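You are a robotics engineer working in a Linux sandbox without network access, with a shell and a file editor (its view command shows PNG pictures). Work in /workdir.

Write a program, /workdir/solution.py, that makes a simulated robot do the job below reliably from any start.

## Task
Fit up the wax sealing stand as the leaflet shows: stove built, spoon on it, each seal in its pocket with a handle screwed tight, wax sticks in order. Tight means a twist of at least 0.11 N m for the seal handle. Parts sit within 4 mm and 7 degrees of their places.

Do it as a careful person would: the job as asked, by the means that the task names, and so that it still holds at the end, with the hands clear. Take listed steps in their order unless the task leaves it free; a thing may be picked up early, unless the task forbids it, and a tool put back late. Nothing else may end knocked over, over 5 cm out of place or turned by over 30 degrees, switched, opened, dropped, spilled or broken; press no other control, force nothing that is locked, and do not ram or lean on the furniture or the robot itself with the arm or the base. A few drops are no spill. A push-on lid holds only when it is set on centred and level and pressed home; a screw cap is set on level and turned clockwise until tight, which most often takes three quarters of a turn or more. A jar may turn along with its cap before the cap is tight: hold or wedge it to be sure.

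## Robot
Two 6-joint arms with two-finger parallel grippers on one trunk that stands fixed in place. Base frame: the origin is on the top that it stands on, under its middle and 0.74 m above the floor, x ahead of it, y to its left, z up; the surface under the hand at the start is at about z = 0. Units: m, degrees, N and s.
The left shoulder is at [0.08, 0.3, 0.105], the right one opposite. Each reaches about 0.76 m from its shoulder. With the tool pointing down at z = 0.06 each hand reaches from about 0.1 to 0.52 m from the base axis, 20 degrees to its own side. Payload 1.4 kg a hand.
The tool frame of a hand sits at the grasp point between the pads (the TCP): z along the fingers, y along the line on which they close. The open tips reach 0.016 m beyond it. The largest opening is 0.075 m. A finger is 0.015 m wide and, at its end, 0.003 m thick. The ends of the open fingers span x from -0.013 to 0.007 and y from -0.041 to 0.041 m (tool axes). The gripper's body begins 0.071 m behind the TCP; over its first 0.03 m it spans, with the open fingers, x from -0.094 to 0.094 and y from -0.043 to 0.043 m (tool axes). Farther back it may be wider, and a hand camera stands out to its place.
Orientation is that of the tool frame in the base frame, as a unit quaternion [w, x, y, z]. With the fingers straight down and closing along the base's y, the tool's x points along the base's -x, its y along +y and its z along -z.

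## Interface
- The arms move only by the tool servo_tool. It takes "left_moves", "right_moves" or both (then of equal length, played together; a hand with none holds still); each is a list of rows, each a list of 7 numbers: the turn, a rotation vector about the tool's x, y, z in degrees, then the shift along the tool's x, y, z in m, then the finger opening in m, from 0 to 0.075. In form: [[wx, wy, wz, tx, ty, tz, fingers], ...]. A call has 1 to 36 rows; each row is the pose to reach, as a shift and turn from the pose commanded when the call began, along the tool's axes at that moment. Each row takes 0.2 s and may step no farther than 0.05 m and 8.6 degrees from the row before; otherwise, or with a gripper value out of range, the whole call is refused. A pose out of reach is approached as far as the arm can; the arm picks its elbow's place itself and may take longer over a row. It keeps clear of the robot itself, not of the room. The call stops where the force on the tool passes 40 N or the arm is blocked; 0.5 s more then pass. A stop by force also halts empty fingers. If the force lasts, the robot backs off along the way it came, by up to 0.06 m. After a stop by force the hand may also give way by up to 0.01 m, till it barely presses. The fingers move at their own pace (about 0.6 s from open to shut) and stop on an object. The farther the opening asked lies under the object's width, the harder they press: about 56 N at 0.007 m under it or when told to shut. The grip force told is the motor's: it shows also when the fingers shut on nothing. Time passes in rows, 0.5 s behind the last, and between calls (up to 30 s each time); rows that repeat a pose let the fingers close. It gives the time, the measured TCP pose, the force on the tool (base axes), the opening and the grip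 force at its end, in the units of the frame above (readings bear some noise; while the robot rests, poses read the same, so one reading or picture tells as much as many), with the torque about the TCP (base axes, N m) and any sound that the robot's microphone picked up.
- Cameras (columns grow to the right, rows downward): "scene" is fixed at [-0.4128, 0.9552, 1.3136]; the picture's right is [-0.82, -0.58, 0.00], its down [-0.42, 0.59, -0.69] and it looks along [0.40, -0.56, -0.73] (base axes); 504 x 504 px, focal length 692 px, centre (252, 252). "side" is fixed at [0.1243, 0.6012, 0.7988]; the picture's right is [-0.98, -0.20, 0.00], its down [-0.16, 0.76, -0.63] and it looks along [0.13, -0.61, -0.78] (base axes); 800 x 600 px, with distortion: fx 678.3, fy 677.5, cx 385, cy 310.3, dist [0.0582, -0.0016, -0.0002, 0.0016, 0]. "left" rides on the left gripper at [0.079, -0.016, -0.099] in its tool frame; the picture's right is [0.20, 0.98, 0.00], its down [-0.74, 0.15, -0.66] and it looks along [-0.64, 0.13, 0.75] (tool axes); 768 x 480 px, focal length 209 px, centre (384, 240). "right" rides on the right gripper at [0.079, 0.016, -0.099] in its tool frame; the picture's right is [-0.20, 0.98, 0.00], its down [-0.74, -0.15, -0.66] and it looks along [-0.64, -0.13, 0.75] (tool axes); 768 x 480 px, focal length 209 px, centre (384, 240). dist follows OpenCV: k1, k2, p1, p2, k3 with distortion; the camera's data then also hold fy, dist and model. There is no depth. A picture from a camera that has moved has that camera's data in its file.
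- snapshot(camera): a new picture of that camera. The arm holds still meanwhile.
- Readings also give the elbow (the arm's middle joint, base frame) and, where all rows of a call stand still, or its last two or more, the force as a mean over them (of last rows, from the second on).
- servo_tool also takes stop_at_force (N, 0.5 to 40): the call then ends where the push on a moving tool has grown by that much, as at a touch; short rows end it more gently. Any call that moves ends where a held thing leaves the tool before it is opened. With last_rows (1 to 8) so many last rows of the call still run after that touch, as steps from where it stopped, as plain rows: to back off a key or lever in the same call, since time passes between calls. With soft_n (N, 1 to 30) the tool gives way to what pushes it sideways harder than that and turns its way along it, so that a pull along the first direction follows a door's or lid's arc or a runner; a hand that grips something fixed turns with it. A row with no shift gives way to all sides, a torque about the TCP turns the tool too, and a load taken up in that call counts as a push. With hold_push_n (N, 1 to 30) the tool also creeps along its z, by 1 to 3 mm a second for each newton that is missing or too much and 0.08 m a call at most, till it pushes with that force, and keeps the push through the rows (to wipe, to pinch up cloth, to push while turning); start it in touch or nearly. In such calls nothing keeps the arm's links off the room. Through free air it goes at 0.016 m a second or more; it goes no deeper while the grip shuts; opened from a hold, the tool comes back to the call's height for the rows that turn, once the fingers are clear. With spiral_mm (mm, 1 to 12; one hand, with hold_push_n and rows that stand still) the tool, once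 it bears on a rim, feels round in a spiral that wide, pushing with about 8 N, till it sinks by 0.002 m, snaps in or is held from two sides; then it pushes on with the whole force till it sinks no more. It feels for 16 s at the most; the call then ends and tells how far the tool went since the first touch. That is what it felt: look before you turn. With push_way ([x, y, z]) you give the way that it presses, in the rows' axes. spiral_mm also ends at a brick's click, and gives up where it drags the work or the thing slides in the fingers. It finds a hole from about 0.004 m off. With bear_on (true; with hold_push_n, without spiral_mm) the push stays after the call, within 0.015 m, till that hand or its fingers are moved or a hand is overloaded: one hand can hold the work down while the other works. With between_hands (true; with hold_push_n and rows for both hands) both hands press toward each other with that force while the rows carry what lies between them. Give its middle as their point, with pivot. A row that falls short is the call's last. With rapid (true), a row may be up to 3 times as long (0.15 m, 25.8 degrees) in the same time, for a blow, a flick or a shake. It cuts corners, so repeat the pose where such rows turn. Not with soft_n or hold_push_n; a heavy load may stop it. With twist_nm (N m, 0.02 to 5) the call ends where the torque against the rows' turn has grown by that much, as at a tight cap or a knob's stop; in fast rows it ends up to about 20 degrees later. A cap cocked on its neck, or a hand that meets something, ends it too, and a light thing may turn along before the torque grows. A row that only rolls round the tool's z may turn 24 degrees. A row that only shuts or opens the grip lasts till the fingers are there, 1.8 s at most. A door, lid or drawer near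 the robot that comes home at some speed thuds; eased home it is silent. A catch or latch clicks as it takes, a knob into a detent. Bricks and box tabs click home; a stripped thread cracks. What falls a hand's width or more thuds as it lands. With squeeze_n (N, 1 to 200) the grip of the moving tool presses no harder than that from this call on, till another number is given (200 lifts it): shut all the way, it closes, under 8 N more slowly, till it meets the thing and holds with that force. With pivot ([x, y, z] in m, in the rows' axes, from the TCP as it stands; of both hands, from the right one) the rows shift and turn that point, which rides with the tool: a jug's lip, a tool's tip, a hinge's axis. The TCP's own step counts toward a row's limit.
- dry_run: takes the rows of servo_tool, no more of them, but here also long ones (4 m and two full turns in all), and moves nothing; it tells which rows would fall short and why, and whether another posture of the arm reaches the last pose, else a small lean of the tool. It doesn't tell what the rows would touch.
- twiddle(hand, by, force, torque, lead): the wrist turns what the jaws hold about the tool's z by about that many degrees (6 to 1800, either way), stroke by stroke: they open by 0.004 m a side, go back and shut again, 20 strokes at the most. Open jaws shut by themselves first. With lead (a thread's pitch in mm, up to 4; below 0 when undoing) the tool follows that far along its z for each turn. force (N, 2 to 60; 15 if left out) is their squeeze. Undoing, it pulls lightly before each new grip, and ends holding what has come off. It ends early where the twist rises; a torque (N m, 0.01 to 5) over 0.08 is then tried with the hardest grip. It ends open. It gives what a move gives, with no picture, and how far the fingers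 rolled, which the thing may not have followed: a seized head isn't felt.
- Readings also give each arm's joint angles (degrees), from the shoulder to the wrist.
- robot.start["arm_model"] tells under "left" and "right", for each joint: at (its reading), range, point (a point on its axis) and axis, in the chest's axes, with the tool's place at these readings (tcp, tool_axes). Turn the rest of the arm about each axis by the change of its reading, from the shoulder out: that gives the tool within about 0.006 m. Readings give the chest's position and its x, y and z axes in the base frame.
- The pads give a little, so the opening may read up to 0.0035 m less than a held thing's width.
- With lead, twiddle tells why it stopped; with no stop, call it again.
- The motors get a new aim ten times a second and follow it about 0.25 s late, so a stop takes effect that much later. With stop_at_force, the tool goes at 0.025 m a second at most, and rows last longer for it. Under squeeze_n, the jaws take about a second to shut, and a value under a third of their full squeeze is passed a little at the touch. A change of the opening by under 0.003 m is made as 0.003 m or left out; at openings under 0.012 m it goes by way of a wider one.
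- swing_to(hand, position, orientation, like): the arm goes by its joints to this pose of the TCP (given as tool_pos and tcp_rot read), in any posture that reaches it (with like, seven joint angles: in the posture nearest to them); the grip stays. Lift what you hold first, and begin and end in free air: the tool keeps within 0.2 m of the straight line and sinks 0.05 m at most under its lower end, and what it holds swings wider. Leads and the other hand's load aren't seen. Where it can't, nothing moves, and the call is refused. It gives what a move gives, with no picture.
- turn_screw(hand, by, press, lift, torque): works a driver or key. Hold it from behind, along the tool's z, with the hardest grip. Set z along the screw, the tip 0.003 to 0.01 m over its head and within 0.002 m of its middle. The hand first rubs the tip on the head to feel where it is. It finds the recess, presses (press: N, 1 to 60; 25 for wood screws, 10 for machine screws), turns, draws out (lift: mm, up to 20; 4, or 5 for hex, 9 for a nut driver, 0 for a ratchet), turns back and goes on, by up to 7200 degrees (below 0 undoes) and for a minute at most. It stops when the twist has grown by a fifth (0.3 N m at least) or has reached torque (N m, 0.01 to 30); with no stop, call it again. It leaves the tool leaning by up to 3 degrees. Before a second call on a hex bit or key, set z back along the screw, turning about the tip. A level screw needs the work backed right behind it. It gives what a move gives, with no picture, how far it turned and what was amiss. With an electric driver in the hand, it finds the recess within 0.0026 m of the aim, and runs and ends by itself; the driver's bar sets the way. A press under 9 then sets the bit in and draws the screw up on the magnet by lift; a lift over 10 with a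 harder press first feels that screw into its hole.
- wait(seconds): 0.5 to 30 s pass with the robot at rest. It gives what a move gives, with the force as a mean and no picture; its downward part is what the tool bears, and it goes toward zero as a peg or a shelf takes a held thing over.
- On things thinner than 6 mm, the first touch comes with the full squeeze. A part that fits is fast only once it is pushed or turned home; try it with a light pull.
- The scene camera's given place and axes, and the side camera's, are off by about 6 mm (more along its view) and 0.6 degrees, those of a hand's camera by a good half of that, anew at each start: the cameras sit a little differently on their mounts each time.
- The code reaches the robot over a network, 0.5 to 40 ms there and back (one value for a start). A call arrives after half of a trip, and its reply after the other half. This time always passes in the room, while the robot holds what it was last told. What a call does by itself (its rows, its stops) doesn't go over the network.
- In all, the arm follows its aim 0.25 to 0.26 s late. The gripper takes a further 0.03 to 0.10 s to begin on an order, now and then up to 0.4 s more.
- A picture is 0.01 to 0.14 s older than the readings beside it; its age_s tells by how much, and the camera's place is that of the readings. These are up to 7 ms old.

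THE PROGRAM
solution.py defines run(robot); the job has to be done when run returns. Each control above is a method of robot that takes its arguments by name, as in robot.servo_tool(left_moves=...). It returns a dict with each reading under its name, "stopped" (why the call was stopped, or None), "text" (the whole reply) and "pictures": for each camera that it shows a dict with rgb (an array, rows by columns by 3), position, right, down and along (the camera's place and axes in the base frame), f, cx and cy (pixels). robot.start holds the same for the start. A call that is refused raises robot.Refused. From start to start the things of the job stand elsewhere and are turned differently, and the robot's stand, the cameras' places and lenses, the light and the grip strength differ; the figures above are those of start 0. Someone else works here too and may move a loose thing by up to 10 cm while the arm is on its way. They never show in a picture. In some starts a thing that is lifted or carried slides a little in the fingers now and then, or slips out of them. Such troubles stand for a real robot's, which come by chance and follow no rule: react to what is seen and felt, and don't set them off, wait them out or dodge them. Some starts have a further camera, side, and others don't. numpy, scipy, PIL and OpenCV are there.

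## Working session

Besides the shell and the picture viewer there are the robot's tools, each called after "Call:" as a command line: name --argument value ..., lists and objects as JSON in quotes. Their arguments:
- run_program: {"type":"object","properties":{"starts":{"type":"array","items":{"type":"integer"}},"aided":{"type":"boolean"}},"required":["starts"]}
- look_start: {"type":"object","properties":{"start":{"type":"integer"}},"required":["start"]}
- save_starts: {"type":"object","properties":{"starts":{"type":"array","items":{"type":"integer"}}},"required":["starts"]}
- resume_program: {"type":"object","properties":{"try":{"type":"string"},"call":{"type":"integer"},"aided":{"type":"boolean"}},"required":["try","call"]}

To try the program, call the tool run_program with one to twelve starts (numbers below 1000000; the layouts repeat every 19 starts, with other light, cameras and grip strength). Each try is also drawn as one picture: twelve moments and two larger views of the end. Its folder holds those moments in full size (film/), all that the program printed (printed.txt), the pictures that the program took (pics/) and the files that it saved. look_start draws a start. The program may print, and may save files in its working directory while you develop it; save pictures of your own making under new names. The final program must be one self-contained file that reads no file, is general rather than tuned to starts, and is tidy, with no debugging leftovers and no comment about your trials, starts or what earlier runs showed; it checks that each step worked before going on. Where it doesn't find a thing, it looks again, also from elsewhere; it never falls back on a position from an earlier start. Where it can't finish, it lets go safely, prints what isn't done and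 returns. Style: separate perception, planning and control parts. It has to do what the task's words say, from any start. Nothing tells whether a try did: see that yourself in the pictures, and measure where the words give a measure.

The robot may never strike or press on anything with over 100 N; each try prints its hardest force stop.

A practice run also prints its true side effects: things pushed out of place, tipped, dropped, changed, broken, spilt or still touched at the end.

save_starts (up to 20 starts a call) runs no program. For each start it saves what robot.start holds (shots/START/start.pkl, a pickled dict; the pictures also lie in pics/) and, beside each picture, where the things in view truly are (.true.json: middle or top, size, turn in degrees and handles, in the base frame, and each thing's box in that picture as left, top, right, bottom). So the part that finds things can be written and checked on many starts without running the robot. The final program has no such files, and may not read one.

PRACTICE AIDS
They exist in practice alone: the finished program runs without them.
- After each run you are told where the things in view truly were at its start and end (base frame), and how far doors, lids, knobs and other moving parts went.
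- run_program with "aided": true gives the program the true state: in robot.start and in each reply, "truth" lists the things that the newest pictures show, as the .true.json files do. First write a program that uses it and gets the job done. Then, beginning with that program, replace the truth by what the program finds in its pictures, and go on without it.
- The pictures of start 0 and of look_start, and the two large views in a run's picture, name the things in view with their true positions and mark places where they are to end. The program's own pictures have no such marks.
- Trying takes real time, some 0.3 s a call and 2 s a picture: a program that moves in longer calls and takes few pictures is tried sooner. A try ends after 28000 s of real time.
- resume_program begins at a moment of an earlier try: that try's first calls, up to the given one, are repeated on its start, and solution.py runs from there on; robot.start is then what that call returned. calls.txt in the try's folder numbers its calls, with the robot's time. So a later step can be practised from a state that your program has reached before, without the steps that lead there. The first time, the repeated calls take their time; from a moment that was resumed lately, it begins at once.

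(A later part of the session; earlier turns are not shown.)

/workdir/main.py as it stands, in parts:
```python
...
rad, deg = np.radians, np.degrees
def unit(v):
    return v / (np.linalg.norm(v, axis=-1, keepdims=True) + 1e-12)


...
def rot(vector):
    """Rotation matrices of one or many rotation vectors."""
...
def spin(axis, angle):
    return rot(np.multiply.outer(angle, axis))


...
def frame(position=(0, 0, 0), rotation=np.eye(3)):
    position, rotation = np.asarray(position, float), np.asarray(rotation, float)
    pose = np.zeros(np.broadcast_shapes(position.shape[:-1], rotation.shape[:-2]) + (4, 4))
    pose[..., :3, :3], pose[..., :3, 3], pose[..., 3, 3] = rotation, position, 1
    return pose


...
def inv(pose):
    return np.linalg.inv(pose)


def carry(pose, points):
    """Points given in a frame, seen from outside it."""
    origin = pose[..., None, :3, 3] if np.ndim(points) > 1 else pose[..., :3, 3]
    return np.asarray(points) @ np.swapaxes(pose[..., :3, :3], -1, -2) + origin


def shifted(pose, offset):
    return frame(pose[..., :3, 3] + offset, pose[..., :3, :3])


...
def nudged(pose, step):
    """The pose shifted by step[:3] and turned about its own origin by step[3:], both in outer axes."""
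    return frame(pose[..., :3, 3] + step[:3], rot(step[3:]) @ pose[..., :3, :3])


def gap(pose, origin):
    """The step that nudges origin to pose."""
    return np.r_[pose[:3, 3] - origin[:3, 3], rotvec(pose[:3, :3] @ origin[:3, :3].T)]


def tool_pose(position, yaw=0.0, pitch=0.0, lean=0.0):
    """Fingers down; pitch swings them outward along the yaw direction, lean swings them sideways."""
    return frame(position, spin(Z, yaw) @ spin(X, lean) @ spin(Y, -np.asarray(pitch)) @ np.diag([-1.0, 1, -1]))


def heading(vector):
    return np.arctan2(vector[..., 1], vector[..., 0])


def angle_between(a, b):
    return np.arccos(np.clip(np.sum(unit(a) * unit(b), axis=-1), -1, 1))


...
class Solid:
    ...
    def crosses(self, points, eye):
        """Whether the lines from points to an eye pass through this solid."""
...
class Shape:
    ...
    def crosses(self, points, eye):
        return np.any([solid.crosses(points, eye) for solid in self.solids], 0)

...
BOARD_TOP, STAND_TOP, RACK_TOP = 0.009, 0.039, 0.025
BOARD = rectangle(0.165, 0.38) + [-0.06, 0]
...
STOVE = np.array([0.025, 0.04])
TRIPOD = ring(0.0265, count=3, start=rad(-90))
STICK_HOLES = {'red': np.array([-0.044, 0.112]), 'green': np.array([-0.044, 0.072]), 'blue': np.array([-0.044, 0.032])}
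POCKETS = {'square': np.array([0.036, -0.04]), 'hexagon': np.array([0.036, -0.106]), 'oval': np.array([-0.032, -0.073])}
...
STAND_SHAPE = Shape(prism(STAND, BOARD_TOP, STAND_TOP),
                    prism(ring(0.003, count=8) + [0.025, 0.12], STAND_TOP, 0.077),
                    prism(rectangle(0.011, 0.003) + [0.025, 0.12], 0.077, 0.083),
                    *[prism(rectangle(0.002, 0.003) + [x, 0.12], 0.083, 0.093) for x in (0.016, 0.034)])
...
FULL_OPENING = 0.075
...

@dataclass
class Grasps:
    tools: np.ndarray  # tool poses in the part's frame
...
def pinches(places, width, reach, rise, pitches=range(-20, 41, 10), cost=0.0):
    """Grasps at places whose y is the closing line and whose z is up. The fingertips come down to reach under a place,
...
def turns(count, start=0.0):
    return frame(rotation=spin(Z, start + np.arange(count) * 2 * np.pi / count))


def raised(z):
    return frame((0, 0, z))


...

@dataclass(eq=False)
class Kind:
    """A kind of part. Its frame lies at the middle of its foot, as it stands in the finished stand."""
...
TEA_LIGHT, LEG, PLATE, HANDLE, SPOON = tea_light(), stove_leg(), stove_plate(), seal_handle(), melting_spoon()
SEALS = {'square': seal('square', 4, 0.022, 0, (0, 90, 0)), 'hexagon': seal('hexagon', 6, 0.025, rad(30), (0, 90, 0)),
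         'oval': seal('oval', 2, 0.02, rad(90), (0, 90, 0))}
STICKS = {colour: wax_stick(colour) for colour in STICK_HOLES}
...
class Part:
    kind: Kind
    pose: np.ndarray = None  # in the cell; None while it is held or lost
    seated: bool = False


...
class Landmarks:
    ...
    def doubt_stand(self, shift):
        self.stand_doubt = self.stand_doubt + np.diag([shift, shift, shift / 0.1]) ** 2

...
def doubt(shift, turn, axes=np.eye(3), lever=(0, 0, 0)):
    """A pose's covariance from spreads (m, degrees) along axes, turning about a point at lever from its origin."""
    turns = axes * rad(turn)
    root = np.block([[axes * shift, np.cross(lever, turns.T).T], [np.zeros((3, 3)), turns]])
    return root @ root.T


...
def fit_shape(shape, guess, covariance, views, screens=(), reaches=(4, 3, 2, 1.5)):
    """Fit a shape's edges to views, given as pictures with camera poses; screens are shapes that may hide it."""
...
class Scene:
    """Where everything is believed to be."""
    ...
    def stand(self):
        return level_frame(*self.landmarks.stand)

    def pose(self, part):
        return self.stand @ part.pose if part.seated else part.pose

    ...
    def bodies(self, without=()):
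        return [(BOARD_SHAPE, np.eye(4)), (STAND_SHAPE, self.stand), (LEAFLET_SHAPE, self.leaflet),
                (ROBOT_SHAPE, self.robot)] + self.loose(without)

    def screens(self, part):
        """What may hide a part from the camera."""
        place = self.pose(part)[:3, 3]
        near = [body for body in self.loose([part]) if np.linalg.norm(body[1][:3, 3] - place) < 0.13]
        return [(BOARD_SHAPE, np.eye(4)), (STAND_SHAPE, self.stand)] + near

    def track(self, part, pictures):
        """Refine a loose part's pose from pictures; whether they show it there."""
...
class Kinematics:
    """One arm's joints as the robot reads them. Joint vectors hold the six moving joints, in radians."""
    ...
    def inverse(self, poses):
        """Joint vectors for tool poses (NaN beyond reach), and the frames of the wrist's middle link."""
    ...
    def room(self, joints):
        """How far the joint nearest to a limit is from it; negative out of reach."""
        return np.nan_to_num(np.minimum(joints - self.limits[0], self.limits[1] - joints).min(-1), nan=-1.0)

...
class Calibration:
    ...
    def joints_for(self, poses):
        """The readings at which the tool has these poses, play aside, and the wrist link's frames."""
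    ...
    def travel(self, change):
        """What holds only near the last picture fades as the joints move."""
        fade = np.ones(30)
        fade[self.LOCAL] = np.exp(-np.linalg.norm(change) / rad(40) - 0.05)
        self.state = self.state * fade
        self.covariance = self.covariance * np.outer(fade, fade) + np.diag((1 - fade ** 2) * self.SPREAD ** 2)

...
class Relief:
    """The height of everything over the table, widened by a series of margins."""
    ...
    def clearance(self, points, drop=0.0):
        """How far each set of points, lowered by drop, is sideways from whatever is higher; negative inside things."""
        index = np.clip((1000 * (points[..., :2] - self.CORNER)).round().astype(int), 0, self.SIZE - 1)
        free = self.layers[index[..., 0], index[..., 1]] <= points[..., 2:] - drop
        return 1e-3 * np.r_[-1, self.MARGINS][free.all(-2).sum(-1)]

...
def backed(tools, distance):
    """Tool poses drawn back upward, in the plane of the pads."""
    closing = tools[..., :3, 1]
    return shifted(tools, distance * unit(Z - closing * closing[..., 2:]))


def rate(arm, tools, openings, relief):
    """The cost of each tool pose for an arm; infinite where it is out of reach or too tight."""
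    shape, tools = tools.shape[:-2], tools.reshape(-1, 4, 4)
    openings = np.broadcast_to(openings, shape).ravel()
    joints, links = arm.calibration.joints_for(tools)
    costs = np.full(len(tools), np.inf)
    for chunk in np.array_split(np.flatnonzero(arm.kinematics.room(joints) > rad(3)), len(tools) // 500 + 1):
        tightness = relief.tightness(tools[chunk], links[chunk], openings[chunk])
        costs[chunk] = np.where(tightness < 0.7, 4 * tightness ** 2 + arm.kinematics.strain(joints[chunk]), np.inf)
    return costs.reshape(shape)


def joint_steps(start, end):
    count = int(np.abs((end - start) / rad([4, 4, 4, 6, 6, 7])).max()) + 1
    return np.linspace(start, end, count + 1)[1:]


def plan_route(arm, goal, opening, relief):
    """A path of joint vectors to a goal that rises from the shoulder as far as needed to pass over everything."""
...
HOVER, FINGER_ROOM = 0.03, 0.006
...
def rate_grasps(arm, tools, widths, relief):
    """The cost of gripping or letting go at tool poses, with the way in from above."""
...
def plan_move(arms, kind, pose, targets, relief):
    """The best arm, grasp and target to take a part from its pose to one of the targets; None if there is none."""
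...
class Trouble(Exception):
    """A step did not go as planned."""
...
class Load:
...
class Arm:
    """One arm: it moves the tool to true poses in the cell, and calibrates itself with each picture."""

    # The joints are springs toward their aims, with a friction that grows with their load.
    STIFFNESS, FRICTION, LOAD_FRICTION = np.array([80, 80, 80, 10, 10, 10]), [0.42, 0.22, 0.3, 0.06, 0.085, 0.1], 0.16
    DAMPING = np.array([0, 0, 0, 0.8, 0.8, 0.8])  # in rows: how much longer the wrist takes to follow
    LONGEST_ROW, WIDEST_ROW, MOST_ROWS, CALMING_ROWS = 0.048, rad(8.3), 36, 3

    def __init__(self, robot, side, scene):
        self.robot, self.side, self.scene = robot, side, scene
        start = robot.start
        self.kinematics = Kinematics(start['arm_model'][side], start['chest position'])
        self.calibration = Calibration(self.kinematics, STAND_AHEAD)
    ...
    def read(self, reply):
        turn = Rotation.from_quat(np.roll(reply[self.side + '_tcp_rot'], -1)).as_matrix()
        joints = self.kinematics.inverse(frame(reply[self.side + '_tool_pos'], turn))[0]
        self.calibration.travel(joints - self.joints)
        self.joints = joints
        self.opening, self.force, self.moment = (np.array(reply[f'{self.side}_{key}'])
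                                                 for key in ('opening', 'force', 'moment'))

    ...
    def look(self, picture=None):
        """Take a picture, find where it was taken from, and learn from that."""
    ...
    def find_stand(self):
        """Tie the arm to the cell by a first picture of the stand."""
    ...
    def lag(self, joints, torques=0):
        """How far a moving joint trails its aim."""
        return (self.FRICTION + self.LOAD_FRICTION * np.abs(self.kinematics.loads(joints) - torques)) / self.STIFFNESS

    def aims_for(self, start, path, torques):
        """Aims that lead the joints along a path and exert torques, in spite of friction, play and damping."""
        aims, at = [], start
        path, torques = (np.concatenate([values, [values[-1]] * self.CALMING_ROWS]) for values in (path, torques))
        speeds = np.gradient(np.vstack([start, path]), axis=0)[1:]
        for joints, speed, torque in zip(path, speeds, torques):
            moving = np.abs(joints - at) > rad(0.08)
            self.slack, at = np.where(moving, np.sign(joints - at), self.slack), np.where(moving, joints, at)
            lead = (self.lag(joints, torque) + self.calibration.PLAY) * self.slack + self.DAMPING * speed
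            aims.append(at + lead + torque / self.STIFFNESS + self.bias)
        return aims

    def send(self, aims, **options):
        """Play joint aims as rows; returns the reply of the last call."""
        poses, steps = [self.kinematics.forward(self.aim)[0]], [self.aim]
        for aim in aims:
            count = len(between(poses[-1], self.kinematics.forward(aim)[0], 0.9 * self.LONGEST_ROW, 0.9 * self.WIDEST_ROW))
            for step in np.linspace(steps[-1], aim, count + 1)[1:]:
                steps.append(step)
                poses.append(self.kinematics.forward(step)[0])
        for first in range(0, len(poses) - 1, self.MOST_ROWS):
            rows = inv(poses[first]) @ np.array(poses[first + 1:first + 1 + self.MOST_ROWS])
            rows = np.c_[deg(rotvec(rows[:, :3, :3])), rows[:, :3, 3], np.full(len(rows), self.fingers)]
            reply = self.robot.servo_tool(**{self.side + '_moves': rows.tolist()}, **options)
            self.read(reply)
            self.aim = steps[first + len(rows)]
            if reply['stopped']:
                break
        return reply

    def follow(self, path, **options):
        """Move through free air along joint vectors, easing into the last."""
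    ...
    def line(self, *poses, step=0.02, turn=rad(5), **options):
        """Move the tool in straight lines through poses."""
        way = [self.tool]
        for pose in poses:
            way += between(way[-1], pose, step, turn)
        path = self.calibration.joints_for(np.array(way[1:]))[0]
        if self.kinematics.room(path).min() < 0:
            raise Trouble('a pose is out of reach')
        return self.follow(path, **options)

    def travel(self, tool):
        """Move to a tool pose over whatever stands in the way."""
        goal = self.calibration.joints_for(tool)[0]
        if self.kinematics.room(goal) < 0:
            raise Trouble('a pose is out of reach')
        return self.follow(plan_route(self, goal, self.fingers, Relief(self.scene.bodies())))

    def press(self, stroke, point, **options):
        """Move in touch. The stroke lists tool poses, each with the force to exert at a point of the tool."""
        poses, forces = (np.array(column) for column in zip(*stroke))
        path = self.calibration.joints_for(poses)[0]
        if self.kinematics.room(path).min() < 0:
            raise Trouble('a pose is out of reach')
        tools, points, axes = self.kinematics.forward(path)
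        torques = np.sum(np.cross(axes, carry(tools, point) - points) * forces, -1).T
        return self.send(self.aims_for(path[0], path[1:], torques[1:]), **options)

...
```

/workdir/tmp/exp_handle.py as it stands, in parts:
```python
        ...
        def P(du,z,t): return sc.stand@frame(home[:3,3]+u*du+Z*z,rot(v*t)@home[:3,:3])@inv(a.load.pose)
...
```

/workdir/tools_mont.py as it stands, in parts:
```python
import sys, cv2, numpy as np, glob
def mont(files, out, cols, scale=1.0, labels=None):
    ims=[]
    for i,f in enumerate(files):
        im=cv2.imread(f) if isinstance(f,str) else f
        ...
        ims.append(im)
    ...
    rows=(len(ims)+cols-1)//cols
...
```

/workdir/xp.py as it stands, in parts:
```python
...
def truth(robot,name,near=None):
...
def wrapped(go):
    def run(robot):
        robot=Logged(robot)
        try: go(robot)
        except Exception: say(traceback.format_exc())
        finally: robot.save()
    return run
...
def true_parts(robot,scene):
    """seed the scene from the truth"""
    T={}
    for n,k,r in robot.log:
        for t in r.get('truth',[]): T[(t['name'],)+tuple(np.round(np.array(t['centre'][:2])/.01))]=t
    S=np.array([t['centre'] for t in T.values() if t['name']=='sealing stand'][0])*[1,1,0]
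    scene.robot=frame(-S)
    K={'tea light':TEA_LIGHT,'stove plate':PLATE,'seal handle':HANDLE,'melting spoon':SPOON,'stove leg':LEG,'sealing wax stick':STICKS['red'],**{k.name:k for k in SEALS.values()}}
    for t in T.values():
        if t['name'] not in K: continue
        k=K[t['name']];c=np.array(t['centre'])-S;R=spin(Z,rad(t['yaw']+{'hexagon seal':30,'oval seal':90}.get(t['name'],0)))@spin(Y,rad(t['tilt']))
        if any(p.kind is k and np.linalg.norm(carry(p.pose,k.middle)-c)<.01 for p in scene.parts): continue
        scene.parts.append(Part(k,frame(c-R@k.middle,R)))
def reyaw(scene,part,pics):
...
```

```bash
cd /workdir; rm -rf runs/00[2-4]_* runs/00[6-9]_*; python - <<'E'
def sub(f,a,b,n=1):
    s=open(f).read(); assert a in s,(f,a); open(f,'w').write(s.replace(a,b,n))
f='src/60_arm.py'
sub(f,"[0.42, 0.22, 0.3, 0.06, 0.085, 0.1], 0.16","[0.35, 0.27, 0.33, 0.05, 0.08, 0.07], 0.165")
sub(f,'''            if reply['stopped']:
                break
        return reply''','''            if reply['stopped']:
                self.aim = self.joints + self.bias + self.lag(self.joints) * self.slack
                raise Trouble(reply['stopped'])
        return reply''')
sub(f,'''        """Move to a tool pose over whatever stands in the way."""
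        goal = self.calibration.joints_for(tool)[0]
        if self.kinematics.room(goal) < 0:
            raise Trouble('a pose is out of reach')
        return self.follow(plan_route(self, goal, self.fingers, Relief(self.scene.bodies())))
''','''        """Move to a tool pose over whatever stands in the way."""
        return self.follow(plan_route(self, self.path_of(tool), self.fingers, Relief(self.scene.bodies())))

    def settle(self, goal, tolerance):
        """Bring the tool to the pose that goal() gives, by eye."""
        for _ in range(3):
            self.line(goal())
            self.look()
            if np.linalg.norm(gap(self.tool, goal())[:3]) < tolerance:
                break
''')
sub(f,'''        path = self.calibration.joints_for(np.array(way[1:]))[0]
        if self.kinematics.room(path).min() < 0:
            raise Trouble('a pose is out of reach')
        return self.follow(path, **options)''','''        return self.follow(self.path_of(np.array(way[1:])), **options)''')
sub(f,'''        path = self.calibration.joints_for(poses)[0]
        if self.kinematics.room(path).min() < 0:
            raise Trouble('a pose is out of reach')
''','''        path = self.path_of(poses)
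''')
sub(f,'''    def aims_for(''','''    def path_of(self, tools):
        path = self.calibration.joints_for(tools)[0]
        if self.kinematics.room(path).min() < 0:
            raise Trouble('a pose is out of reach')
        return path

    def aims_for(''')
s=open(f).read().replace(', **options)',')').replace("rows.tolist()})","rows.tolist()}, **options)").replace("def send(self, aims):","def send(self, aims, **options):");open(f,'w').write(s)
f='src/45_plan.py'
sub(f,'def rate(arm, tools, openings, relief):','def rate(arm, tools, openings, relief, drop=0.0):')
sub(f,'links[chunk], openings[chunk])','links[chunk], openings[chunk], drop)')
f='src/10_things.py'
sub(f,'''    seated: bool = False
''','''    seated: bool = False     # then its pose is in the stand's frame


@dataclass
class Seat:
    """A part's place in the stand's frame, and the way into it."""
    pose: np.ndarray
    depth: float       # how far the part sinks from the first touch on
    tilt: float = 0.0  # the lean at which its leading edge is slid home; negative where it goes over a stud
    leads: tuple = tuple(range(0, 360, 30))  # the directions in which it can be slid, in degrees


def sunk(place, depth, tilt, *leads):
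    return Seat(frame((*place, STAND_TOP - depth)), depth, rad(tilt), *leads)


DIAGONALS = (45, 135, 225, 315)
LIGHT_SEAT = sunk(STOVE, 0.004, 5)
LEG_SEATS = [sunk(STOVE + hole, 0.0195, 10) for hole in TRIPOD]
PLATE_SEAT = Seat(frame((*STOVE, 0.0805)), 0.008)
SEAL_SEATS = {name: sunk(POCKETS[name], 0.0075, 8, leads)
              for name, leads in [('square', DIAGONALS), ('hexagon', range(30, 360, 60)), ('oval', (90, 270))]}
HANDLE_TIGHT, THREAD, PITCH = 0.018, 0.004, 0.001  # over the seal's foot; the length to be screwed down; per turn
SPOON_SEAT = Seat(frame((*STOVE, 0.0768), spin(Z, np.pi / 2)), 0.012)
STICK_SEATS = {colour: sunk(hole, 0.0195, 8, DIAGONALS) for colour, hole in STICK_HOLES.items()}
''')
sub(f,"@dataclass\nclass Seat","@dataclass(eq=False)\nclass Seat")
E
cat >> src/45_plan.py <<'E'
def plan_staging(arms, kind, pose, targets, relief):
    """A move to a free spot on the board from which the part can go to a target; None if there is none."""
    spots = frame([(x, y, BOARD_TOP) for x in np.arange(-0.18, 0.07, 0.04) for y in np.arange(-0.34, 0.35, 0.04)])
    spots = (spots[:, None] @ turns(12) @ kind.rests[0]).reshape(-1, 4, 4)
    corners = carry(spots, kind.shape.corners)
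    on_board = ((corners[..., :2] < BOARD[0]) & (corners[..., :2] > BOARD[2])).all((1, 2))
    spots = spots[on_board & (relief.clearance(np.maximum(corners * [1, 1, 0], corners * [1, 1, 0] + 0.012 * Z)) >= 0.02)]
    onward = np.full(len(spots), np.inf)
    for arm in arms:
        setting = rate_grasps(arm, targets[:, None] @ kind.grasps.tools, kind.grasps.widths, relief).min(0)
        upward = (kind.rests[0] @ kind.grasps.tools)[:, 2, 2] < -0.5
        grasps, setting = kind.grasps[np.isfinite(setting) & upward], setting[np.isfinite(setting) & upward]
        taking = rate_grasps(arm, spots[:, None] @ grasps.tools, grasps.widths, relief)
        onward = np.minimum(onward, (taking + setting + grasps.costs).min(1, initial=np.inf))
    order = np.argsort(onward)[:np.isfinite(onward).sum()]
    for count in (20, 100, 500):
        places = (spots[order[:count], None] @ kind.symmetry).reshape(-1, 4, 4)
        plan = plan_move(arms, kind, pose, places, relief) if len(places) else None
        if plan:
            return plan
    return None


def plan_lead(arm, seat, target, relief):
    """The direction in which the held part is best slid into its seat."""
    leads = carry(frame(rotation=(arm.scene.stand @ seat.pose)[:3, :3]), spin(Z, rad(seat.leads))[:, :, 0])
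    tools = np.array([feeling_pose(target, seat, lead, 0, 0, 1) for lead in leads]) @ inv(arm.load.pose)
    costs = rate(arm, np.stack([tools, shifted(tools, 0.012 * Z)]), arm.opening, relief).sum(0)
    return leads[np.argsort(costs)[:max(1, np.isfinite(costs).sum())]]


def feeling_pose(target, seat, lead, ahead, height, lean):
    """The part's pose at the mouth of its seat: ahead along the lead, at a height, and at a share of its tilt."""
    mouth = target[:3, 3] + (seat.depth + height) * Z + ahead * lead
    return frame(mouth, rot(np.cross(Z, lead) * seat.tilt * lean) @ target[:3, :3])


def plan_view(arms, point, distance, earlier, relief):
    """The arm and tool pose for a good picture of a point, taken from elsewhere than the earlier eyes."""
    yaws, pitches = (grid.ravel() for grid in np.meshgrid(rad(np.arange(0, 360, 15)), rad([-20, -10, 0, 10, 20, 30, 40])))
    tools = np.vstack([tool_pose(point, yaws, pitches) @ frame((0, 0, -distance * share)) for share in (1, 1.5)])
    options = []
    for rank, arm in enumerate(arms):
        eyes = carry(tools, arm.mount[:3, 3])
        sights = unit(eyes - point)
        costs = rate(arm, tools, FULL_OPENING, relief, 0.015) + 0.4 * rank + np.repeat([0, 0.5], len(yaws))
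        costs += 2 * (1 - sights[:, 2]) + 3 * STAND_SHAPE.solids[0].crosses(eyes, point + 0.005 * Z)
        costs += sum(2 * np.exp(-(angle_between(sights, eye - point) / rad(25)) ** 2) for eye in earlier)
        options.append((costs.min(), arm, tools[costs.argmin()]))
    cost, arm, tool = min(options, key=lambda option: option[0])
    return (arm, tool) if np.isfinite(cost) else (None, None)


def plan_strokes(arms, axis, relief):
    """The arm and the longest clockwise arc of tool poses around a handle that stands at the pose axis."""
    best = (0, None, None)
    grasps = pinches(raised(0.055), 0.026, 0.008, 0.004, (10, 20, 30, 40))
    for arm, grasp in itertools.product(arms, grasps.tools):
        back = heading(arm.calibration.state[:2] - axis[:2, 3]) - heading(axis[:3, 0])
        tools = axis @ turns(48, back)[::-1] @ grasp
        costs = rate(arm, tools, 0.026 + 2 * FINGER_ROOM, relief)
        for first, count in itertools.product(range(48), range(5, 22)):
            arc = np.arange(first, min(first + count, 48))
            merit = len(arc) - 5 * costs[arc].mean()
            if best[1] is None and np.isfinite(merit) or merit > best[0] and best[1]:
                best = (merit, arm, inv(axis) @ tools[arc])
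    return best[1:]


E
cat > src/70_skills.py <<'E'
def ramp(*stages):
    """A stroke through stages, each a tool pose, a force, and the number of rows that lead to it."""
    stroke = [stages[0][:2]]
    for (start, before, _), (end, after, rows) in zip(stages, stages[1:]):
        stroke += [(nudged(start, gap(end, start) * share), before + (after - before) * share)
                   for share in np.arange(1, rows + 1) / rows]
    return stroke


class Worker:
    """The two arms, one at work and one parked, and what they can do with a part."""

    PUSH = 2.0  # N: enough to feel a part into its seat, too little to shove the stand

    def __init__(self, robot, scene):
        self.scene = scene
        self.arms = [Arm(robot, side, scene) for side in ('right', 'left')]

    # ---- getting about

    def park(self, arm):
        outward = np.sign(arm.kinematics.base[1]) * rad(12)
        place = np.r_[arm.kinematics.base, 0.2] + 0.24 * spin(Z, outward) @ X
        goal = arm.kinematics.inverse(tool_pose(place, outward, rad(25)))[0]
        if np.abs(goal - arm.joints).max() > rad(5):
            arm.follow(plan_route(arm, goal, arm.fingers, Relief(self.scene.bodies())))

    def use(self, arm):
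        if arm is not self.arms[0]:
            self.park(self.arms[0])
            self.arms.reverse()

    def get_bearings(self):
        """Have each arm find the stand and calibrate itself on it."""
        for arm in self.arms:
            arm.follow(joint_steps(arm.joints, arm.joints - rad([0, 16, -6, 0, 0, 0])))
        for arm in self.arms[::-1]:
            side = np.sign(arm.kinematics.base[1])

            def move(x, y, z, roll, pitch):
                yaw = heading(np.array([x, side * y]) - arm.calibration.state[:2]) + side * rad(roll)
                arm.follow(joint_steps(arm.joints, arm.path_of(tool_pose((x, side * y, z), yaw, rad(pitch)))))

            for view in (-0.06, 0.13, 0.17, 10, 10), (-0.09, 0.05, 0.18, 20, 15), (-0.08, 0.2, 0.18, -20, 15):
                move(*view)
                if arm.find_stand():
                    break
            else:
                raise Trouble('the stand is not in sight')
            for view in (-0.05, 0.05, 0.15, 40, 25), (-0.11, 0.08, 0.15, -20, 10), (-0.04, 0.11, 0.15, 10, 25):
                move(*view)
                arm.look()
            self.scene.robot = frame(np.r_[arm.calibration.state[:2] - arm.kinematics.base, 0])
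            if arm is not self.arms[0]:
                self.park(arm)

    def view(self, point, distance, earlier=()):
        """A picture of a point, from elsewhere than the earlier pictures; None if no arm gets there."""
        arm, tool = plan_view(self.arms, point, distance, [picture.pose[:3, 3] for picture in earlier],
                              Relief(self.scene.bodies()))
        if arm is None:
            return None
        self.use(arm)
        arm.fingers = FULL_OPENING
        arm.travel(tool)
        return arm.look()

    # ---- taking and letting go

    def pick(self, part, plan):
        arm, pictures = plan.arm, []
        self.use(arm)
        arm.fingers = min(plan.width + 2 * FINGER_ROOM, FULL_OPENING)
        arm.travel(backed(part.pose @ plan.grasp, HOVER))
        for height in (HOVER, 0.012, 0, 0, 0):
            if pictures:
                arm.line(backed(part.pose @ plan.grasp, height))
            pictures.append(arm.look())
            before = part.pose
            fit = self.scene.track(part, pictures)
            miss = gap(arm.tool, backed(part.pose @ plan.grasp, height))
            log('  pick', height, fmt(miss), 'fit', fmt(gap(part.pose, before)), fit.count, '%.2f' % fit.support, pictures[-1].counts)
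            if fit.support < 0.3:
                arm.line(backed(arm.tool, HOVER - height))
                part.pose = None
                raise Trouble(f'the {part.kind.name} is not where it was')
            if height == 0 and np.linalg.norm(miss[:3]) < 0.0016:
                break
        arm.grip(0, part.kind.squeeze)
        arm.load = Load(part, inv(arm.tool) @ part.pose)
        arm.load.pose[1, 3] -= carry(arm.load.pose, plan.grasp[:3, 3])[1]
        part.pose = None
        log('  gripped', arm.opening, plan.width)
        if not -0.0045 < arm.opening - plan.width < 0.002:
            self.let_go(arm)
            raise Trouble(f'the {part.kind.name} is not gripped as planned')
        self.regard(arm)
        arm.line(backed(arm.tool, 0.008), backed(arm.tool, HOVER), step=0.008)
        self.regard(arm)

    def regard(self, arm):
        """See how the part sits in the fingers now."""
        picture, load = arm.look(), arm.load
        fit = fit_in_hand(load.part.kind.shape, load.pose, picture)
        log('   in hand', fmt(gap(fit.pose, load.pose)), fit.count, '%.2f' % fit.support)
        load.pose = fit.pose

    def let_go(self, arm):
        """Open the fingers and back off; returns pictures of the part from both places."""
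        part, part.pose = arm.load.part, arm.held
        arm.load = None
        arm.grip(min(arm.opening + 0.002 + 2 * FINGER_ROOM, FULL_OPENING))
        pictures = [arm.look()]
        self.back_off(arm)
        return pictures + [arm.look()]

    @staticmethod
    def back_off(arm):
        for height in (HOVER, 0.02, 0.01):
            if arm.kinematics.room(arm.calibration.joints_for(backed(arm.tool, height))[0]) > 0:
                return arm.line(backed(arm.tool, height), step=0.008)

    def set_down(self, arm, target):
        """Put the held part on the ground at a pose."""
        arm.travel(backed(target @ inv(arm.load.pose), 0.015))
        self.regard(arm)
        tool, grip = target @ inv(arm.load.pose), np.zeros(3)
        arm.press(ramp((arm.tool, 0 * Z, 0), (shifted(tool, 0.003 * Z), 0 * Z, 3), (tool, -Z, 3), (tool, 0 * Z, 1)), grip)
        return self.let_go(arm)

    # ---- fitting

    def insert(self, arm, seat, turn):
        """Feel the held part into its seat: leaning, so that its low edge dips in, sliding it home, then upright."""
        def tool(ahead, height, lean):
            return feeling_pose(self.scene.stand @ seat.pose @ turn, seat, lead, ahead, height, lean) @ inv(arm.load.pose)

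        leads = plan_lead(arm, seat, self.scene.stand @ seat.pose @ turn, Relief(self.scene.bodies()))
        back, push = -0.002 * bool(seat.tilt), -self.PUSH * Z
        for attempt in range(4):
            lead = leads[attempt % len(leads)]
            clear = 0.003 + np.abs(np.sin(seat.tilt)) * np.abs(arm.load.part.kind.shape.solids[0].rings[0]).max()
            if attempt:
                arm.line(tool(back, clear + 0.006, 1))
            else:
                arm.travel(tool(back, clear + 0.008, 1))
            self.regard(arm)
            arm.settle(lambda: tool(back, clear, 1), 0.0016 if seat.tilt else 0.001)
            log('  hover', deg(heading(lead)).round(), fmt(gap(arm.tool, tool(back, clear, 1))), arm.picture.counts, self.scene.landmarks.stand * 1e3)
            slide, foot = self.PUSH * lead * bool(seat.tilt), arm.load.pose[:3, 3]
            stages = [(arm.tool, 0 * Z, 0), (tool(back, 0, 1), 0 * Z, 2), (tool(back, 0, 1), push, 2)]
            if seat.tilt:
                stages += [(tool(0.0005, -0.001, 1), push + slide, 6), (tool(0.0005, -0.003, 0), push + slide / 3, 6)]
            arm.press(ramp(*stages, (tool(0, -min(seat.depth, 0.006), 0), push, 3)), foot)
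            self.scene.landmarks.doubt_stand(0.001)
            self.regard(arm)
            log('  felt', fmt(gap(arm.tool, tool(0, 0, 0))), arm.force, self.scene.landmarks.stand * 1e3)
            if gap(arm.tool, tool(0, 0, 0))[2] < -min(0.0025, seat.depth / 2):
                arm.press(ramp((arm.tool, push, 0), (tool(0, -seat.depth, 0), push, 2 + int(seat.depth / 0.004))), foot)
                arm.look()
                log('  down', fmt(gap(arm.tool, tool(0, 0, 0))), arm.force, self.scene.landmarks.stand * 1e3)
                arm.press(ramp((arm.tool, push, 0), (arm.tool, 0 * Z, 2)), foot)
                return
            arm.press(ramp((arm.tool, push, 0), (arm.tool, 0 * Z, 1), (shifted(arm.tool, 0.008 * Z), 0 * Z, 3)), foot)
        raise Trouble(f'the {arm.load.part.kind.name} does not go in')

    def tighten(self, handle):
        """Screw a handle down stroke by stroke. The light grip slips before the thread can be overloaded."""
        arm, arc = plan_strokes(self.arms, self.scene.pose(handle), Relief(self.scene.bodies([handle])))
        if arm is None:
            raise Trouble('no arm can turn the handle')
        self.use(arm)
        opening, angle = 0.026 + 2 * FINGER_ROOM, rad(7.5) * (len(arc) - 1)
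        arm.fingers = opening
        arm.travel(backed(self.scene.pose(handle) @ arc[0], 0.025))
        arm.look()
        log('  strokes', arm.side, len(arc), deg(arm.path_of(self.scene.pose(handle) @ arc[[0, -1]])).round().tolist())
        bulb, twists = carry(inv(arc[0]), 0.055 * Z), []
        for stroke in range(int(6 * 2 * np.pi / angle)):
            arm.settle(lambda: self.scene.pose(handle) @ arc[0], 0.0025) if not stroke else arm.look()
            miss = gap(arm.tool, self.scene.pose(handle) @ arc[0])
            arm.grip(0, 25)
            arm.press([(tool, -Z) for tool in self.scene.pose(handle) @ arc], bulb)
            twists.append(arm.moment[2])
            log('   stroke', stroke, fmt(miss), arm.opening, '%.2f' % twists[-1], self.scene.landmarks.stand * 1e3, true_at(handle, self.scene))
            arm.grip(opening)
            self.scene.landmarks.doubt_stand(0.0003)
            if twists[-1] - np.median(twists) > 0.13:
                break
            handle.pose = shifted(handle.pose, -PITCH * angle / (2 * np.pi) * Z)
            arm.follow(arm.path_of(self.scene.pose(handle) @ arc[-2::-1]))
        self.back_off(arm)


E
cat >> src/30_fit.py <<'E'
def fit_in_hand(shape, pose, picture):
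    """A held part's pose in the tool; it may have slid or turned between the pads."""
    views, lever = [(picture, picture.mount)], -pose[:3, 3]
    return fit_shape(shape, pose, doubt([0.0007, 0.0003, 0.0007], [0.5, 1.5, 0.5], lever=lever), views)


E
cat > src/80_job.py <<'E'
# ================================================================================================= the job's steps

class Job:
    def __init__(self, robot):
        self.scene = Scene()
        self.worker = Worker(robot, self.scene)
        self.seats = {}

    def take_stock(self):
        self.worker.get_bearings()
        for x, y in SURVEY:
            self.worker.view(np.array([x, y, BOARD_TOP]), 0.15)

    def plan(self, parts, seat):
        """The part that goes to a seat most easily, and the plan for it; one is staged first if none can go."""
        for _ in range(3):
            options = []
            for part in parts:
                targets, relief = self.scene.stand @ seat.pose @ part.kind.symmetry, Relief(self.scene.bodies([part]))
                options.append((part, targets, relief, plan_move(self.worker.arms, part.kind, part.pose, targets, relief)))
            direct = [(part, plan) for part, _, _, plan in options if plan]
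            if direct:
                return min(direct, key=lambda option: option[1].cost)
            for part, targets, relief, _ in options:
                plan = plan_staging(self.worker.arms, part.kind, part.pose, targets, relief)
                if plan:
                    log(' staging', part.kind.name, plan.arm.side, plan.target[:3, 3] * 1e3)
                    self.worker.pick(part, plan)
                    self.scene.track(part, self.worker.set_down(plan.arm, plan.target))
                    break
            else:
                break
        raise Trouble(f'no way to take the {parts[0].kind.name} to its place')

    def fit(self, kind, seat):
        """Bring a loose part of a kind to its seat."""
        part, plan = self.plan([part for part in self.scene.parts if part.kind is kind and not part.seated], seat)
        log(kind.name, plan.arm.side, '%.2f' % plan.cost, deg(plan.arm.path_of(np.array([part.pose, plan.target]) @ plan.grasp)).round().tolist())
        turn = inv(self.scene.stand @ seat.pose) @ plan.target
        self.worker.pick(part, plan)
        self.worker.insert(plan.arm, seat, turn)
        pictures = self.worker.let_go(plan.arm)
        target = self.scene.stand @ seat.pose @ turn
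        fit = fit_shape(kind.shape, target, doubt([0.002] * 3, [3] * 3), [(p, p.pose) for p in pictures], self.scene.screens(part))
        part.pose, part.seated = seat.pose @ turn, True
        log('  seated', fmt(gap(fit.pose, target)), fit.count, '%.2f' % fit.support, true_at(part, self.scene))
        return part

    def do(self):
        self.take_stock()
        self.fit(TEA_LIGHT, LIGHT_SEAT)
        for seat in sorted(LEG_SEATS, key=lambda seat: -seat.pose[0, 3]):
            self.fit(LEG, seat)
        self.fit(PLATE, PLATE_SEAT)
        for name, seat in SEAL_SEATS.items():
            self.fit(SEALS[name], seat)
        for seat in SEAL_SEATS.values():
            self.worker.tighten(self.fit(HANDLE, Seat(seat.pose @ raised(HANDLE_TIGHT + THREAD), 0.005, -rad(8))))
        self.fit(SPOON, SPOON_SEAT)
        for colour, seat in STICK_SEATS.items():
            self.fit(STICKS[colour], seat)
        self.worker.park(self.worker.arms[0])


SURVEY = [(0.06, -0.17), (0.07, -0.33), (-0.06, -0.33), (-0.19, -0.3), (-0.11, -0.17), (-0.22, -0.1), (-0.14, 0.0),
          (-0.22, 0.1), (-0.12, 0.17), (-0.19, 0.3), (-0.05, 0.33), (0.03, 0.17), (0.08, 0.0)]
E
cat > src/01_dev.py <<'E'
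def log(*a):
    with open('my.txt','a') as f: print(*a,file=f)
def fmt(g): return ' '.join('%.1f'%v for v in g[:3]*1e3)+' | '+' '.join('%.1f'%v for v in deg(g[3:]))
def true_at(part,scene): return TRUE(part,scene)
np.set_printoptions(suppress=True,precision=1,linewidth=200)
E
cat > dev.py <<'E'
import pickle, time, copy
class Logged:
    """logs every call; pictures are left out (they are in pics/)"""
    def __init__(s,robot): s._r=robot; s.log=[('start',{},robot.start)]; s.start=robot.start; s.Refused=robot.Refused
    def __getattr__(s,n):
        f=getattr(s._r,n)
        def g(**k):
            r=f(**k); q=dict(r)
            if 'pictures' in q: q['pictures']={c:{a:b for a,b in p.items() if a!='rgb'} for c,p in r['pictures'].items()}
            s.log.append((n,k,q)); return r
        return g
    def save(s): pickle.dump(s.log,open('log.pkl','wb'))
E
python - <<'E'
s=open('/workdir/xp.py').read()
s+='''
PICS=[]
_l0=main.Arm.look
def _look(s,picture=None):
    p=_l0(s,picture);p.call=len(s.robot.log)-1
    PICS.append(dict(call=p.call,side=s.side,pose=p.pose,mount=p.mount,opening=p.opening,located=p.located,counts=p.counts,stand=s.scene.landmarks.stand.copy(),tool=s.tool,load=s.load and (s.load.part.kind.name,s.load.pose.copy())));return p
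main.Arm.look=_look
def with_truth(robot):
    def TRUE(part,scene):
        n='sealing wax stick' if 'stick' in part.kind.name else part.kind.name
        return truth(robot,n,carry(scene.pose(part),part.kind.middle)) if 'truth' in robot.start else ''
    main.TRUE=TRUE
'''
s=s.replace("finally: robot.save()","finally: robot.save();pickle.dump(PICS,open('pics.pkl','wb'))").replace("        robot=Logged(robot)\n","        robot=Logged(robot);with_truth(robot)\n")
s=s.replace("scene.parts.append(Part(k,","k=STICKS[['blue','red','green'][int(round((c[0]+.03)/.045))]] if 'stick' in t['name'] else k\n        scene.parts.append(Part(k,").replace("p.kind is k and np","p.kind.name[-5:]==k.name[-5:] and np").replace("scene.robot=frame(-S)","")
open('/workdir/xp.py','w').write(s)
E
cat > solution.py <<'E'
import sys; sys.path.insert(0,'/workdir')
from xp import *
import main
_t=Job.take_stock
def take_stock(s):
    _t(s);robot=s.worker.arms[0].robot;true_parts(robot,s.scene)
    s.scene.leaflet=frame([0,.03,0])
    for part in sorted(s.scene.parts,key=lambda p:-p.pose[1,3]):
        if part.kind is LEG or 'stick' in part.kind.name: continue
        c=carry(part.pose,part.kind.middle);pics=[]
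        for _ in range(2): pics.append(s.worker.view(c,.06,pics))
        reyaw(s.scene,part,pics)
Job.take_stock=take_stock
@wrapped
def run(robot): Job(robot).do()
E
./build.sh; python - <<'E'
import glob,pickle
L=pickle.load(open('/workdir/runs/012_start0/log.pkl','rb'))
print([i for i,l in enumerate(L) if l[0]=='snapshot'][:6]);print(sorted(glob.glob('/workdir/runs/012_start0/pics/*.png'))[:8])
E
```

```text
[2, 4, 6, 8, 10, 12]
['/workdir/runs/012_start0/pics/000_left.png', '/workdir/runs/012_start0/pics/000_right.png', '/workdir/runs/012_start0/pics/000_scene.png', '/workdir/runs/012_start0/pics/000_side.png', '/workdir/runs/012_start0/pics/002_right.png', '/workdir/runs/012_start0/pics/005_right.png', '/workdir/runs/012_start0/pics/007_right.png', '/workdir/runs/012_start0/pics/010_right.png']
```

Call:
run_program --starts '[0]' --aided true

```text
start 0: the program ran to its end; ended at 159 s after 64 calls; force stops 1, the hardest at 40 N; side effects: sealing board is still touched; picture: runs/013_start0/film.png
truly, at the start (base frame, m): tea light middle [0.249, 0.32, 0.016], turned -78.0 degrees; stove leg middle [0.327, 0.19, 0.044], turned -90.0 degrees; stove leg middle [0.372, 0.19, 0.044], turned -90.0 degrees; stove leg middle [0.417, 0.19, 0.044], turned -90.0 degrees; stove plate middle [0.158, 0.071, 0.013], turned -123.0 degrees; melting spoon middle [0.125, -0.116, 0.011], turned -111.0 degrees; square seal middle [0.294, -0.182, 0.023], turned 8.0 degrees; hexagon seal middle [0.448, -0.206, 0.023], turned 130.0 degrees; oval seal middle [0.285, -0.228, 0.023], turned 86.0 degrees; sealing wax stick middle [0.372, 0.255, 0.054], turned -90.0 degrees; sealing wax stick middle [0.417, 0.255, 0.054], turned -90.0 degrees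; sealing wax stick middle [0.327, 0.255, 0.054], turned -90.0 degrees; seal handle middle [0.424, -0.344, 0.02], turned 30.0 degrees; seal handle middle [0.47, -0.294, 0.016], turned -48.0 degrees; seal handle middle [0.265, -0.371, 0.02], turned -54.0 degrees; sealing stand middle [0.357, -0.01, 0.051], turned -90.0 degrees
truly, at the end (base frame, m): tea light middle [0.3, 0.306, 0.016], turned -82.0 degrees; stove leg middle [0.373, 0.171, 0.044], turned -91.0 degrees; stove leg middle [0.417, 0.167, 0.044], turned -92.0 degrees; stove leg middle [0.46, 0.166, 0.044], turned -91.0 degrees; stove plate middle [0.194, 0.064, 0.013], turned -126.0 degrees; melting spoon middle [0.147, -0.12, 0.012], turned -127.0 degrees; square seal middle [0.314, -0.198, 0.023], turned 4.0 degrees; hexagon seal middle [0.467, -0.231, 0.023], turned 127.0 degrees; oval seal middle [0.303, -0.243, 0.023], turned 83.0 degrees; sealing wax stick middle [0.423, 0.234, 0.054], turned -94.0 degrees; sealing wax stick middle [0.464, 0.231, 0.054], turned -94.0 degrees; sealing wax stick middle [0.373, 0.236, 0.054], turned -94.0 degrees; seal handle middle [0.434, -0.368, 0.02], turned 30.0 degrees; seal handle middle [0.499, -0.339, 0.015], turned 131.0 degrees; seal handle middle [0.275, -0.388, 0.021], turned -64.0 degrees; blue work board middle [0.328, -0.026, 0.013], turned -94.0 degrees
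```

```bash
cd /workdir; grep -v 'in hand' runs/013_start0/my.txt | cut -c1-150 | head -120
```

```text
reyaw 0.6968669648717549 158
reyaw 0.7301970673105787 233
Traceback (most recent call last):
  File "/workdir/xp.py", line 33, in run
    try: go(robot)
         ~~^^^^^^^
  File "solution.py", line 15, in run
    def run(robot): Job(robot).do()
                    ~~~~~~~~~~~~~^^
  File "/workdir/main.py", line 1500, in do
    self.take_stock()
    ~~~~~~~~~~~~~~~^^
  File "solution.py", line 11, in take_stock
    for _ in range(2): pics.append(s.worker.view(c,.06,pics))
                                   ~~~~~~~~~~~~~^^^^^^^^^^^^
  File "/workdir/main.py", line 1321, in view
    arm.travel(tool)
    ~~~~~~~~~~^^^^^^
  File "/workdir/main.py", line 1234, in travel
    return self.follow(plan_route(self, self.path_of(tool), self.fingers, Relief(self.scene.bodies())))
           ~~~~~~~~~~~^^^^^^^^^^^^^^^^^^^^^^^^^^^^^^^^^^^^^^^^^^^^^^^^^^^^^^^^^^^^^^^^^^^^^^^^^^^^^^^^^
  File "/workdir/xp.py", line 80, in _follow
    q0=s.joints.copy();r=_f0(s,path,**o)
                         ~~~^^^^^^^^^^^^
  File "/workdir/main.py", line 1220, in follow
    reply = self.send(self.aims_for(start, path, 0 * path))
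  File "/workdir/main.py", line 1212, in send
    raise Trouble(reply['stopped'])
main.Trouble: stopped in row 14 (left hand): the force on the tool passed its limit at 40 N (the readings are from after the stop); the commanded pose
```

```bash
cd /workdir; python - <<'E'
import pickle,numpy as np
np.set_printoptions(suppress=True,precision=3,linewidth=200)
L=pickle.load(open('runs/013_start0/log.pkl','rb'))
print(L[-1][2]['text'][:500])
for i,(n,k,r) in enumerate(L):
    if n=='servo_tool' and 'left_moves' in k and i>40: print(i,len(k['left_moves']),r['time_s'],r['left_tool_pos'],r['left_joint angles'],r['left_force'])
M=np.loadtxt('runs/013_start0/moves.txt');print(np.degrees(M[-8:,25:31]).round(1));print(np.degrees(M[-8:,31:]).round(1))
E
ls runs/013_start0/film; python -c "
from tools_mont import mont;import glob
f=sorted(glob.glob('runs/013_start0/film/*'));mont(f[-2:],'tmp/a.png',2,0.7)"
```

```text
time_s: 159.2
left_tool_pos: [0.3601, 0.1359, 0.0354]
left_tcp_rot: [0.175, 0.922, 0.345, -0.019]
left_force: [-1.8, 2.8, 0.6]
left_moment: [0.06, 0.09, 0.04]
left_opening: 0.0746
left_gripper_force: 0.0
left_joint angles: [28.4, 3.6, 0.0, 123.2, 39.2, 75.2, -108.8]
left_elbow: [0.092, 0.2831, 0.3689]
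left hand out of reach, approached as far as the arm can: row 13 (row 13: joint 6 at its end (1 is at the shoulder); short by 0.023 m and 8.0 degrees)
right_tool_pos: [0.288, -0.3512, 0.1955]
right
44 10 112.8 [0.2583, 0.3176, 0.148] [-5.9, -22.9, 0.0, 117.1, 67.7, 87.1, -7.3] [0.5, 0.0, 0.7]
46 23 118.2 [0.3746, 0.2093, 0.1455] [-1.5, 4.2, 0.0, 101.6, 71.3, 69.4, 103.1] [-1.6, 0.0, -1.6]
48 36 126.3 [0.4123, 0.0559, 0.1468] [32.6, 31.6, 0.0, 58.5, 74.3, 79.8, -19.0] [-2.9, 1.2, -1.2]
49 7 128.2 [0.4128, 0.0343, 0.147] [35.7, 33.7, 0.0, 55.1, 74.4, 80.3, -25.2] [-2.1, 1.6, -1.1]
51 32 135.5 [0.2395, 0.3019, 0.0694] [31.3, -23.0, 0.0, 140.9, 64.4, 108.7, -89.7] [-0.2, -0.2, 0.3]
53 36 141.4 [0.2153, 0.3166, 0.0696] [8.1, -19.4, 0.0, 133.7, 62.2, 100.5, -10.4] [1.9, 1.7, 1.1]
54 7 143.3 [0.2195, 0.3108, 0.068] [6.2, -17.5, 0.0, 132.4, 61.9, 99.2, -1.6] [-0.5, -0.9, -1.0]
56 26 146.1 [0.1887, 0.3106, 0.0602] [16.8, -24.1, 0.0, 139.6, 64.7, 99.1, -29.0] [1.0, -0.1, 0.5]
58 36 149.8 [0.3003, 0.2729, 0.0779] [14.6, -19.3, 0.0, 132.4, 57.3, 87.9, -113.6] [-9.1, 7.3, 2.4]
59 5 151.3 [0.3012, 0.2718, 0.0768] [14.8, -20.3, 0.0, 133.6, 55.6, 87.9, -113.1] [-9.4, 7.7, 11.1]
61 36 152.5 [0.3015, 0.2713, 0.077] [15.0, -20.3, 0.0, 133.7, 55.5, 88.0, -113.4] [-9.3, 8.5, 9.3]
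62 26 155.7 [0.2474, 0.2193, 0.0349] [48.8, -12.3, 0.0, 141.4, 42.5, 115.0, -26.5] [0.7, 5.1, 36.8]
64 36 159.2 [0.3601, 0.1359, 0.0354] [28.4, 3.6, 0.0, 123.2, 39.2, 75.2, -108.8] [-1.8, 2.8, 0.6]
[[  -0.1    0.1   -0.4    0.1    0.1   -0. ]
 [  -0.3    0.2    0.3   -0.4    0.2   -0. ]
 [   0.3    0.1   -0.1    0.2   -0.2   -0.2]
 [   0.1   -0.    -0.4    0.3    0.     0.3]
 [  13.    -0.5    2.6    0.7    4.2  -38.2]
 [ -20.2  -12.3    5.1    8.2   31.2 -124.9]
 [ -22.3   -8.4   -0.8   -0.9   19.9 -208.9]
 [ -14.8  -41.9   55.3  -21.7   47.5 -118.4]]
[[-0.   0.1 -0.3 -0.1 -0.1  0.1]
 [ 0.1  0.  -0.5  0.1 -0.2  0.1]
 [-0.  -0.  -0.4 -0.  -0.1  0.2]
 [-0.1 -0.  -0.2 -0.2 -0.1  0. ]
 [-0.8  0.3 -0.9 -0.7 -0.8  0.7]
 [-0.1  1.  -1.6 -1.3 -1.2  1.4]
 [ 0.6  1.7 -1.1 -0.7 -1.9  2.1]
 [ 1.3  2.4 -1.8  0.  -2.5  2.8]]
00_0s.png
01_15s.png
02_23s.png
03_37s.png
04_55s.png
05_72s.png
06_81s.png
07_99s.png
08_118s.png
09_136s.png
10_143s.png
11_159s.png
```

View /workdir/tmp/a.png

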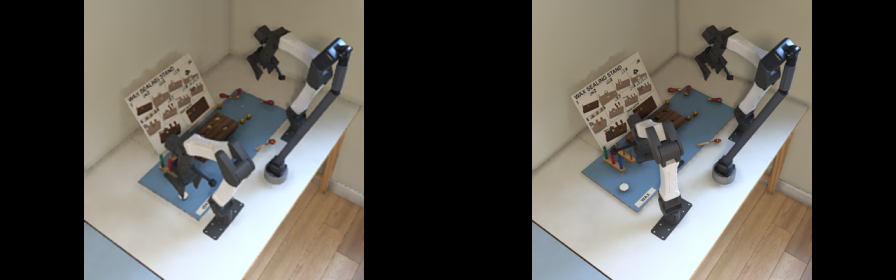

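```bash
cd /workdir; python - <<'E'
import pickle,numpy as np,sys
from main import *
L=pickle.load(open('runs/013_start0/log.pkl','rb'));h='left';s=L[0][2]
K=Kinematics(s['arm_model'][h],s['chest position']);C=frame(s[h+'_tool_pos'],Rotation.from_quat(np.roll(s[h+'_tcp_rot'],-1)).as_matrix())
for i,(n,k,r) in enumerate(L):
    if n=='servo_tool' and 'left_moves' in k:
        rows=np.array(k['left_moves']);P=C@frame(rows[:,3:6],rot(rad(rows[:,:3])));C=P[-1]
        if i in(51,53,58,59,61):
            print(i,r['stopped'],[l for l in r['text'].split('\n') if not l.startswith(('left_','right_','chest','time'))]);
            if i in(51,58):print(deg(K.inverse(P)[0])[::3].round().astype(int).tolist())
print(L[-1][2]['stopped'])
E
```

```text
51 None ["left joints allow a turn about the tool's z of: [10.0, -230.0]"]
[[36, 35, 54, 75, 81, -27], [35, 23, 67, 72, 86, -37], [34, 13, 79, 71, 89, -46], [33, 3, 91, 69, 93, -54], [33, -7, 103, 68, 97, -63], [32, -17, 114, 66, 101, -72], [32, -26, 126, 65, 105, -81], [31, -36, 138, 64, 109, -90], [31, -33, 142, 64, 109, -90], [31, -24, 142, 64, 109, -90], [31, -23, 142, 64, 109, -90]]
53 None ["left hand out of reach, approached as far as the arm can: row 25 (row 25: the arm would meet the robot's body; short by 0.001 m and 4.0 degrees)", "left joints allow a turn about the tool's z of: [100.0, -140.0]"]
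58 None ['left hand out of reach, approached as far as the arm can: row 14 (row 14: joint 6 at its end (1 is at the shoulder); short by 0.015 m and 7.0 degrees)', "left joints allow a turn about the tool's z of: [0.0, -250.0]"]
[[35, -12, 135, 56, 69, 89], [31, -14, 136, 57, 75, 64], [27, -17, 136, 59, 81, 40], [24, -19, 137, 60, 87, 16], [20, -21, 138, 62, 93, -8], [18, -23, 138, 63, 95, -20], [20, -22, 136, 61, 91, -1], [24, -22, 135, 60, 86, 20], [27, -22, 135, 58, 80, 41], [30, -21, 134, 57, 75, 61], [34, -21, 133, 56, 70, 82], [37, -21, 132, 55, 65, 100]]
59 None ["left joints allow a turn about the tool's z of: [0.0, -250.0]"]
61 None ['left hand out of reach, approached as far as the arm can: row 1 (row 1: joint 6 at its end (1 is at the shoulder); short by 0.004 m and 6.0 degrees)', "left joints allow a turn about the tool's z of: [0.0, -250.0]"]
stopped in row 14 (left hand): the force on the tool passed its limit at 40 N (the readings are from after the stop); the commanded pose is now the measured one
```

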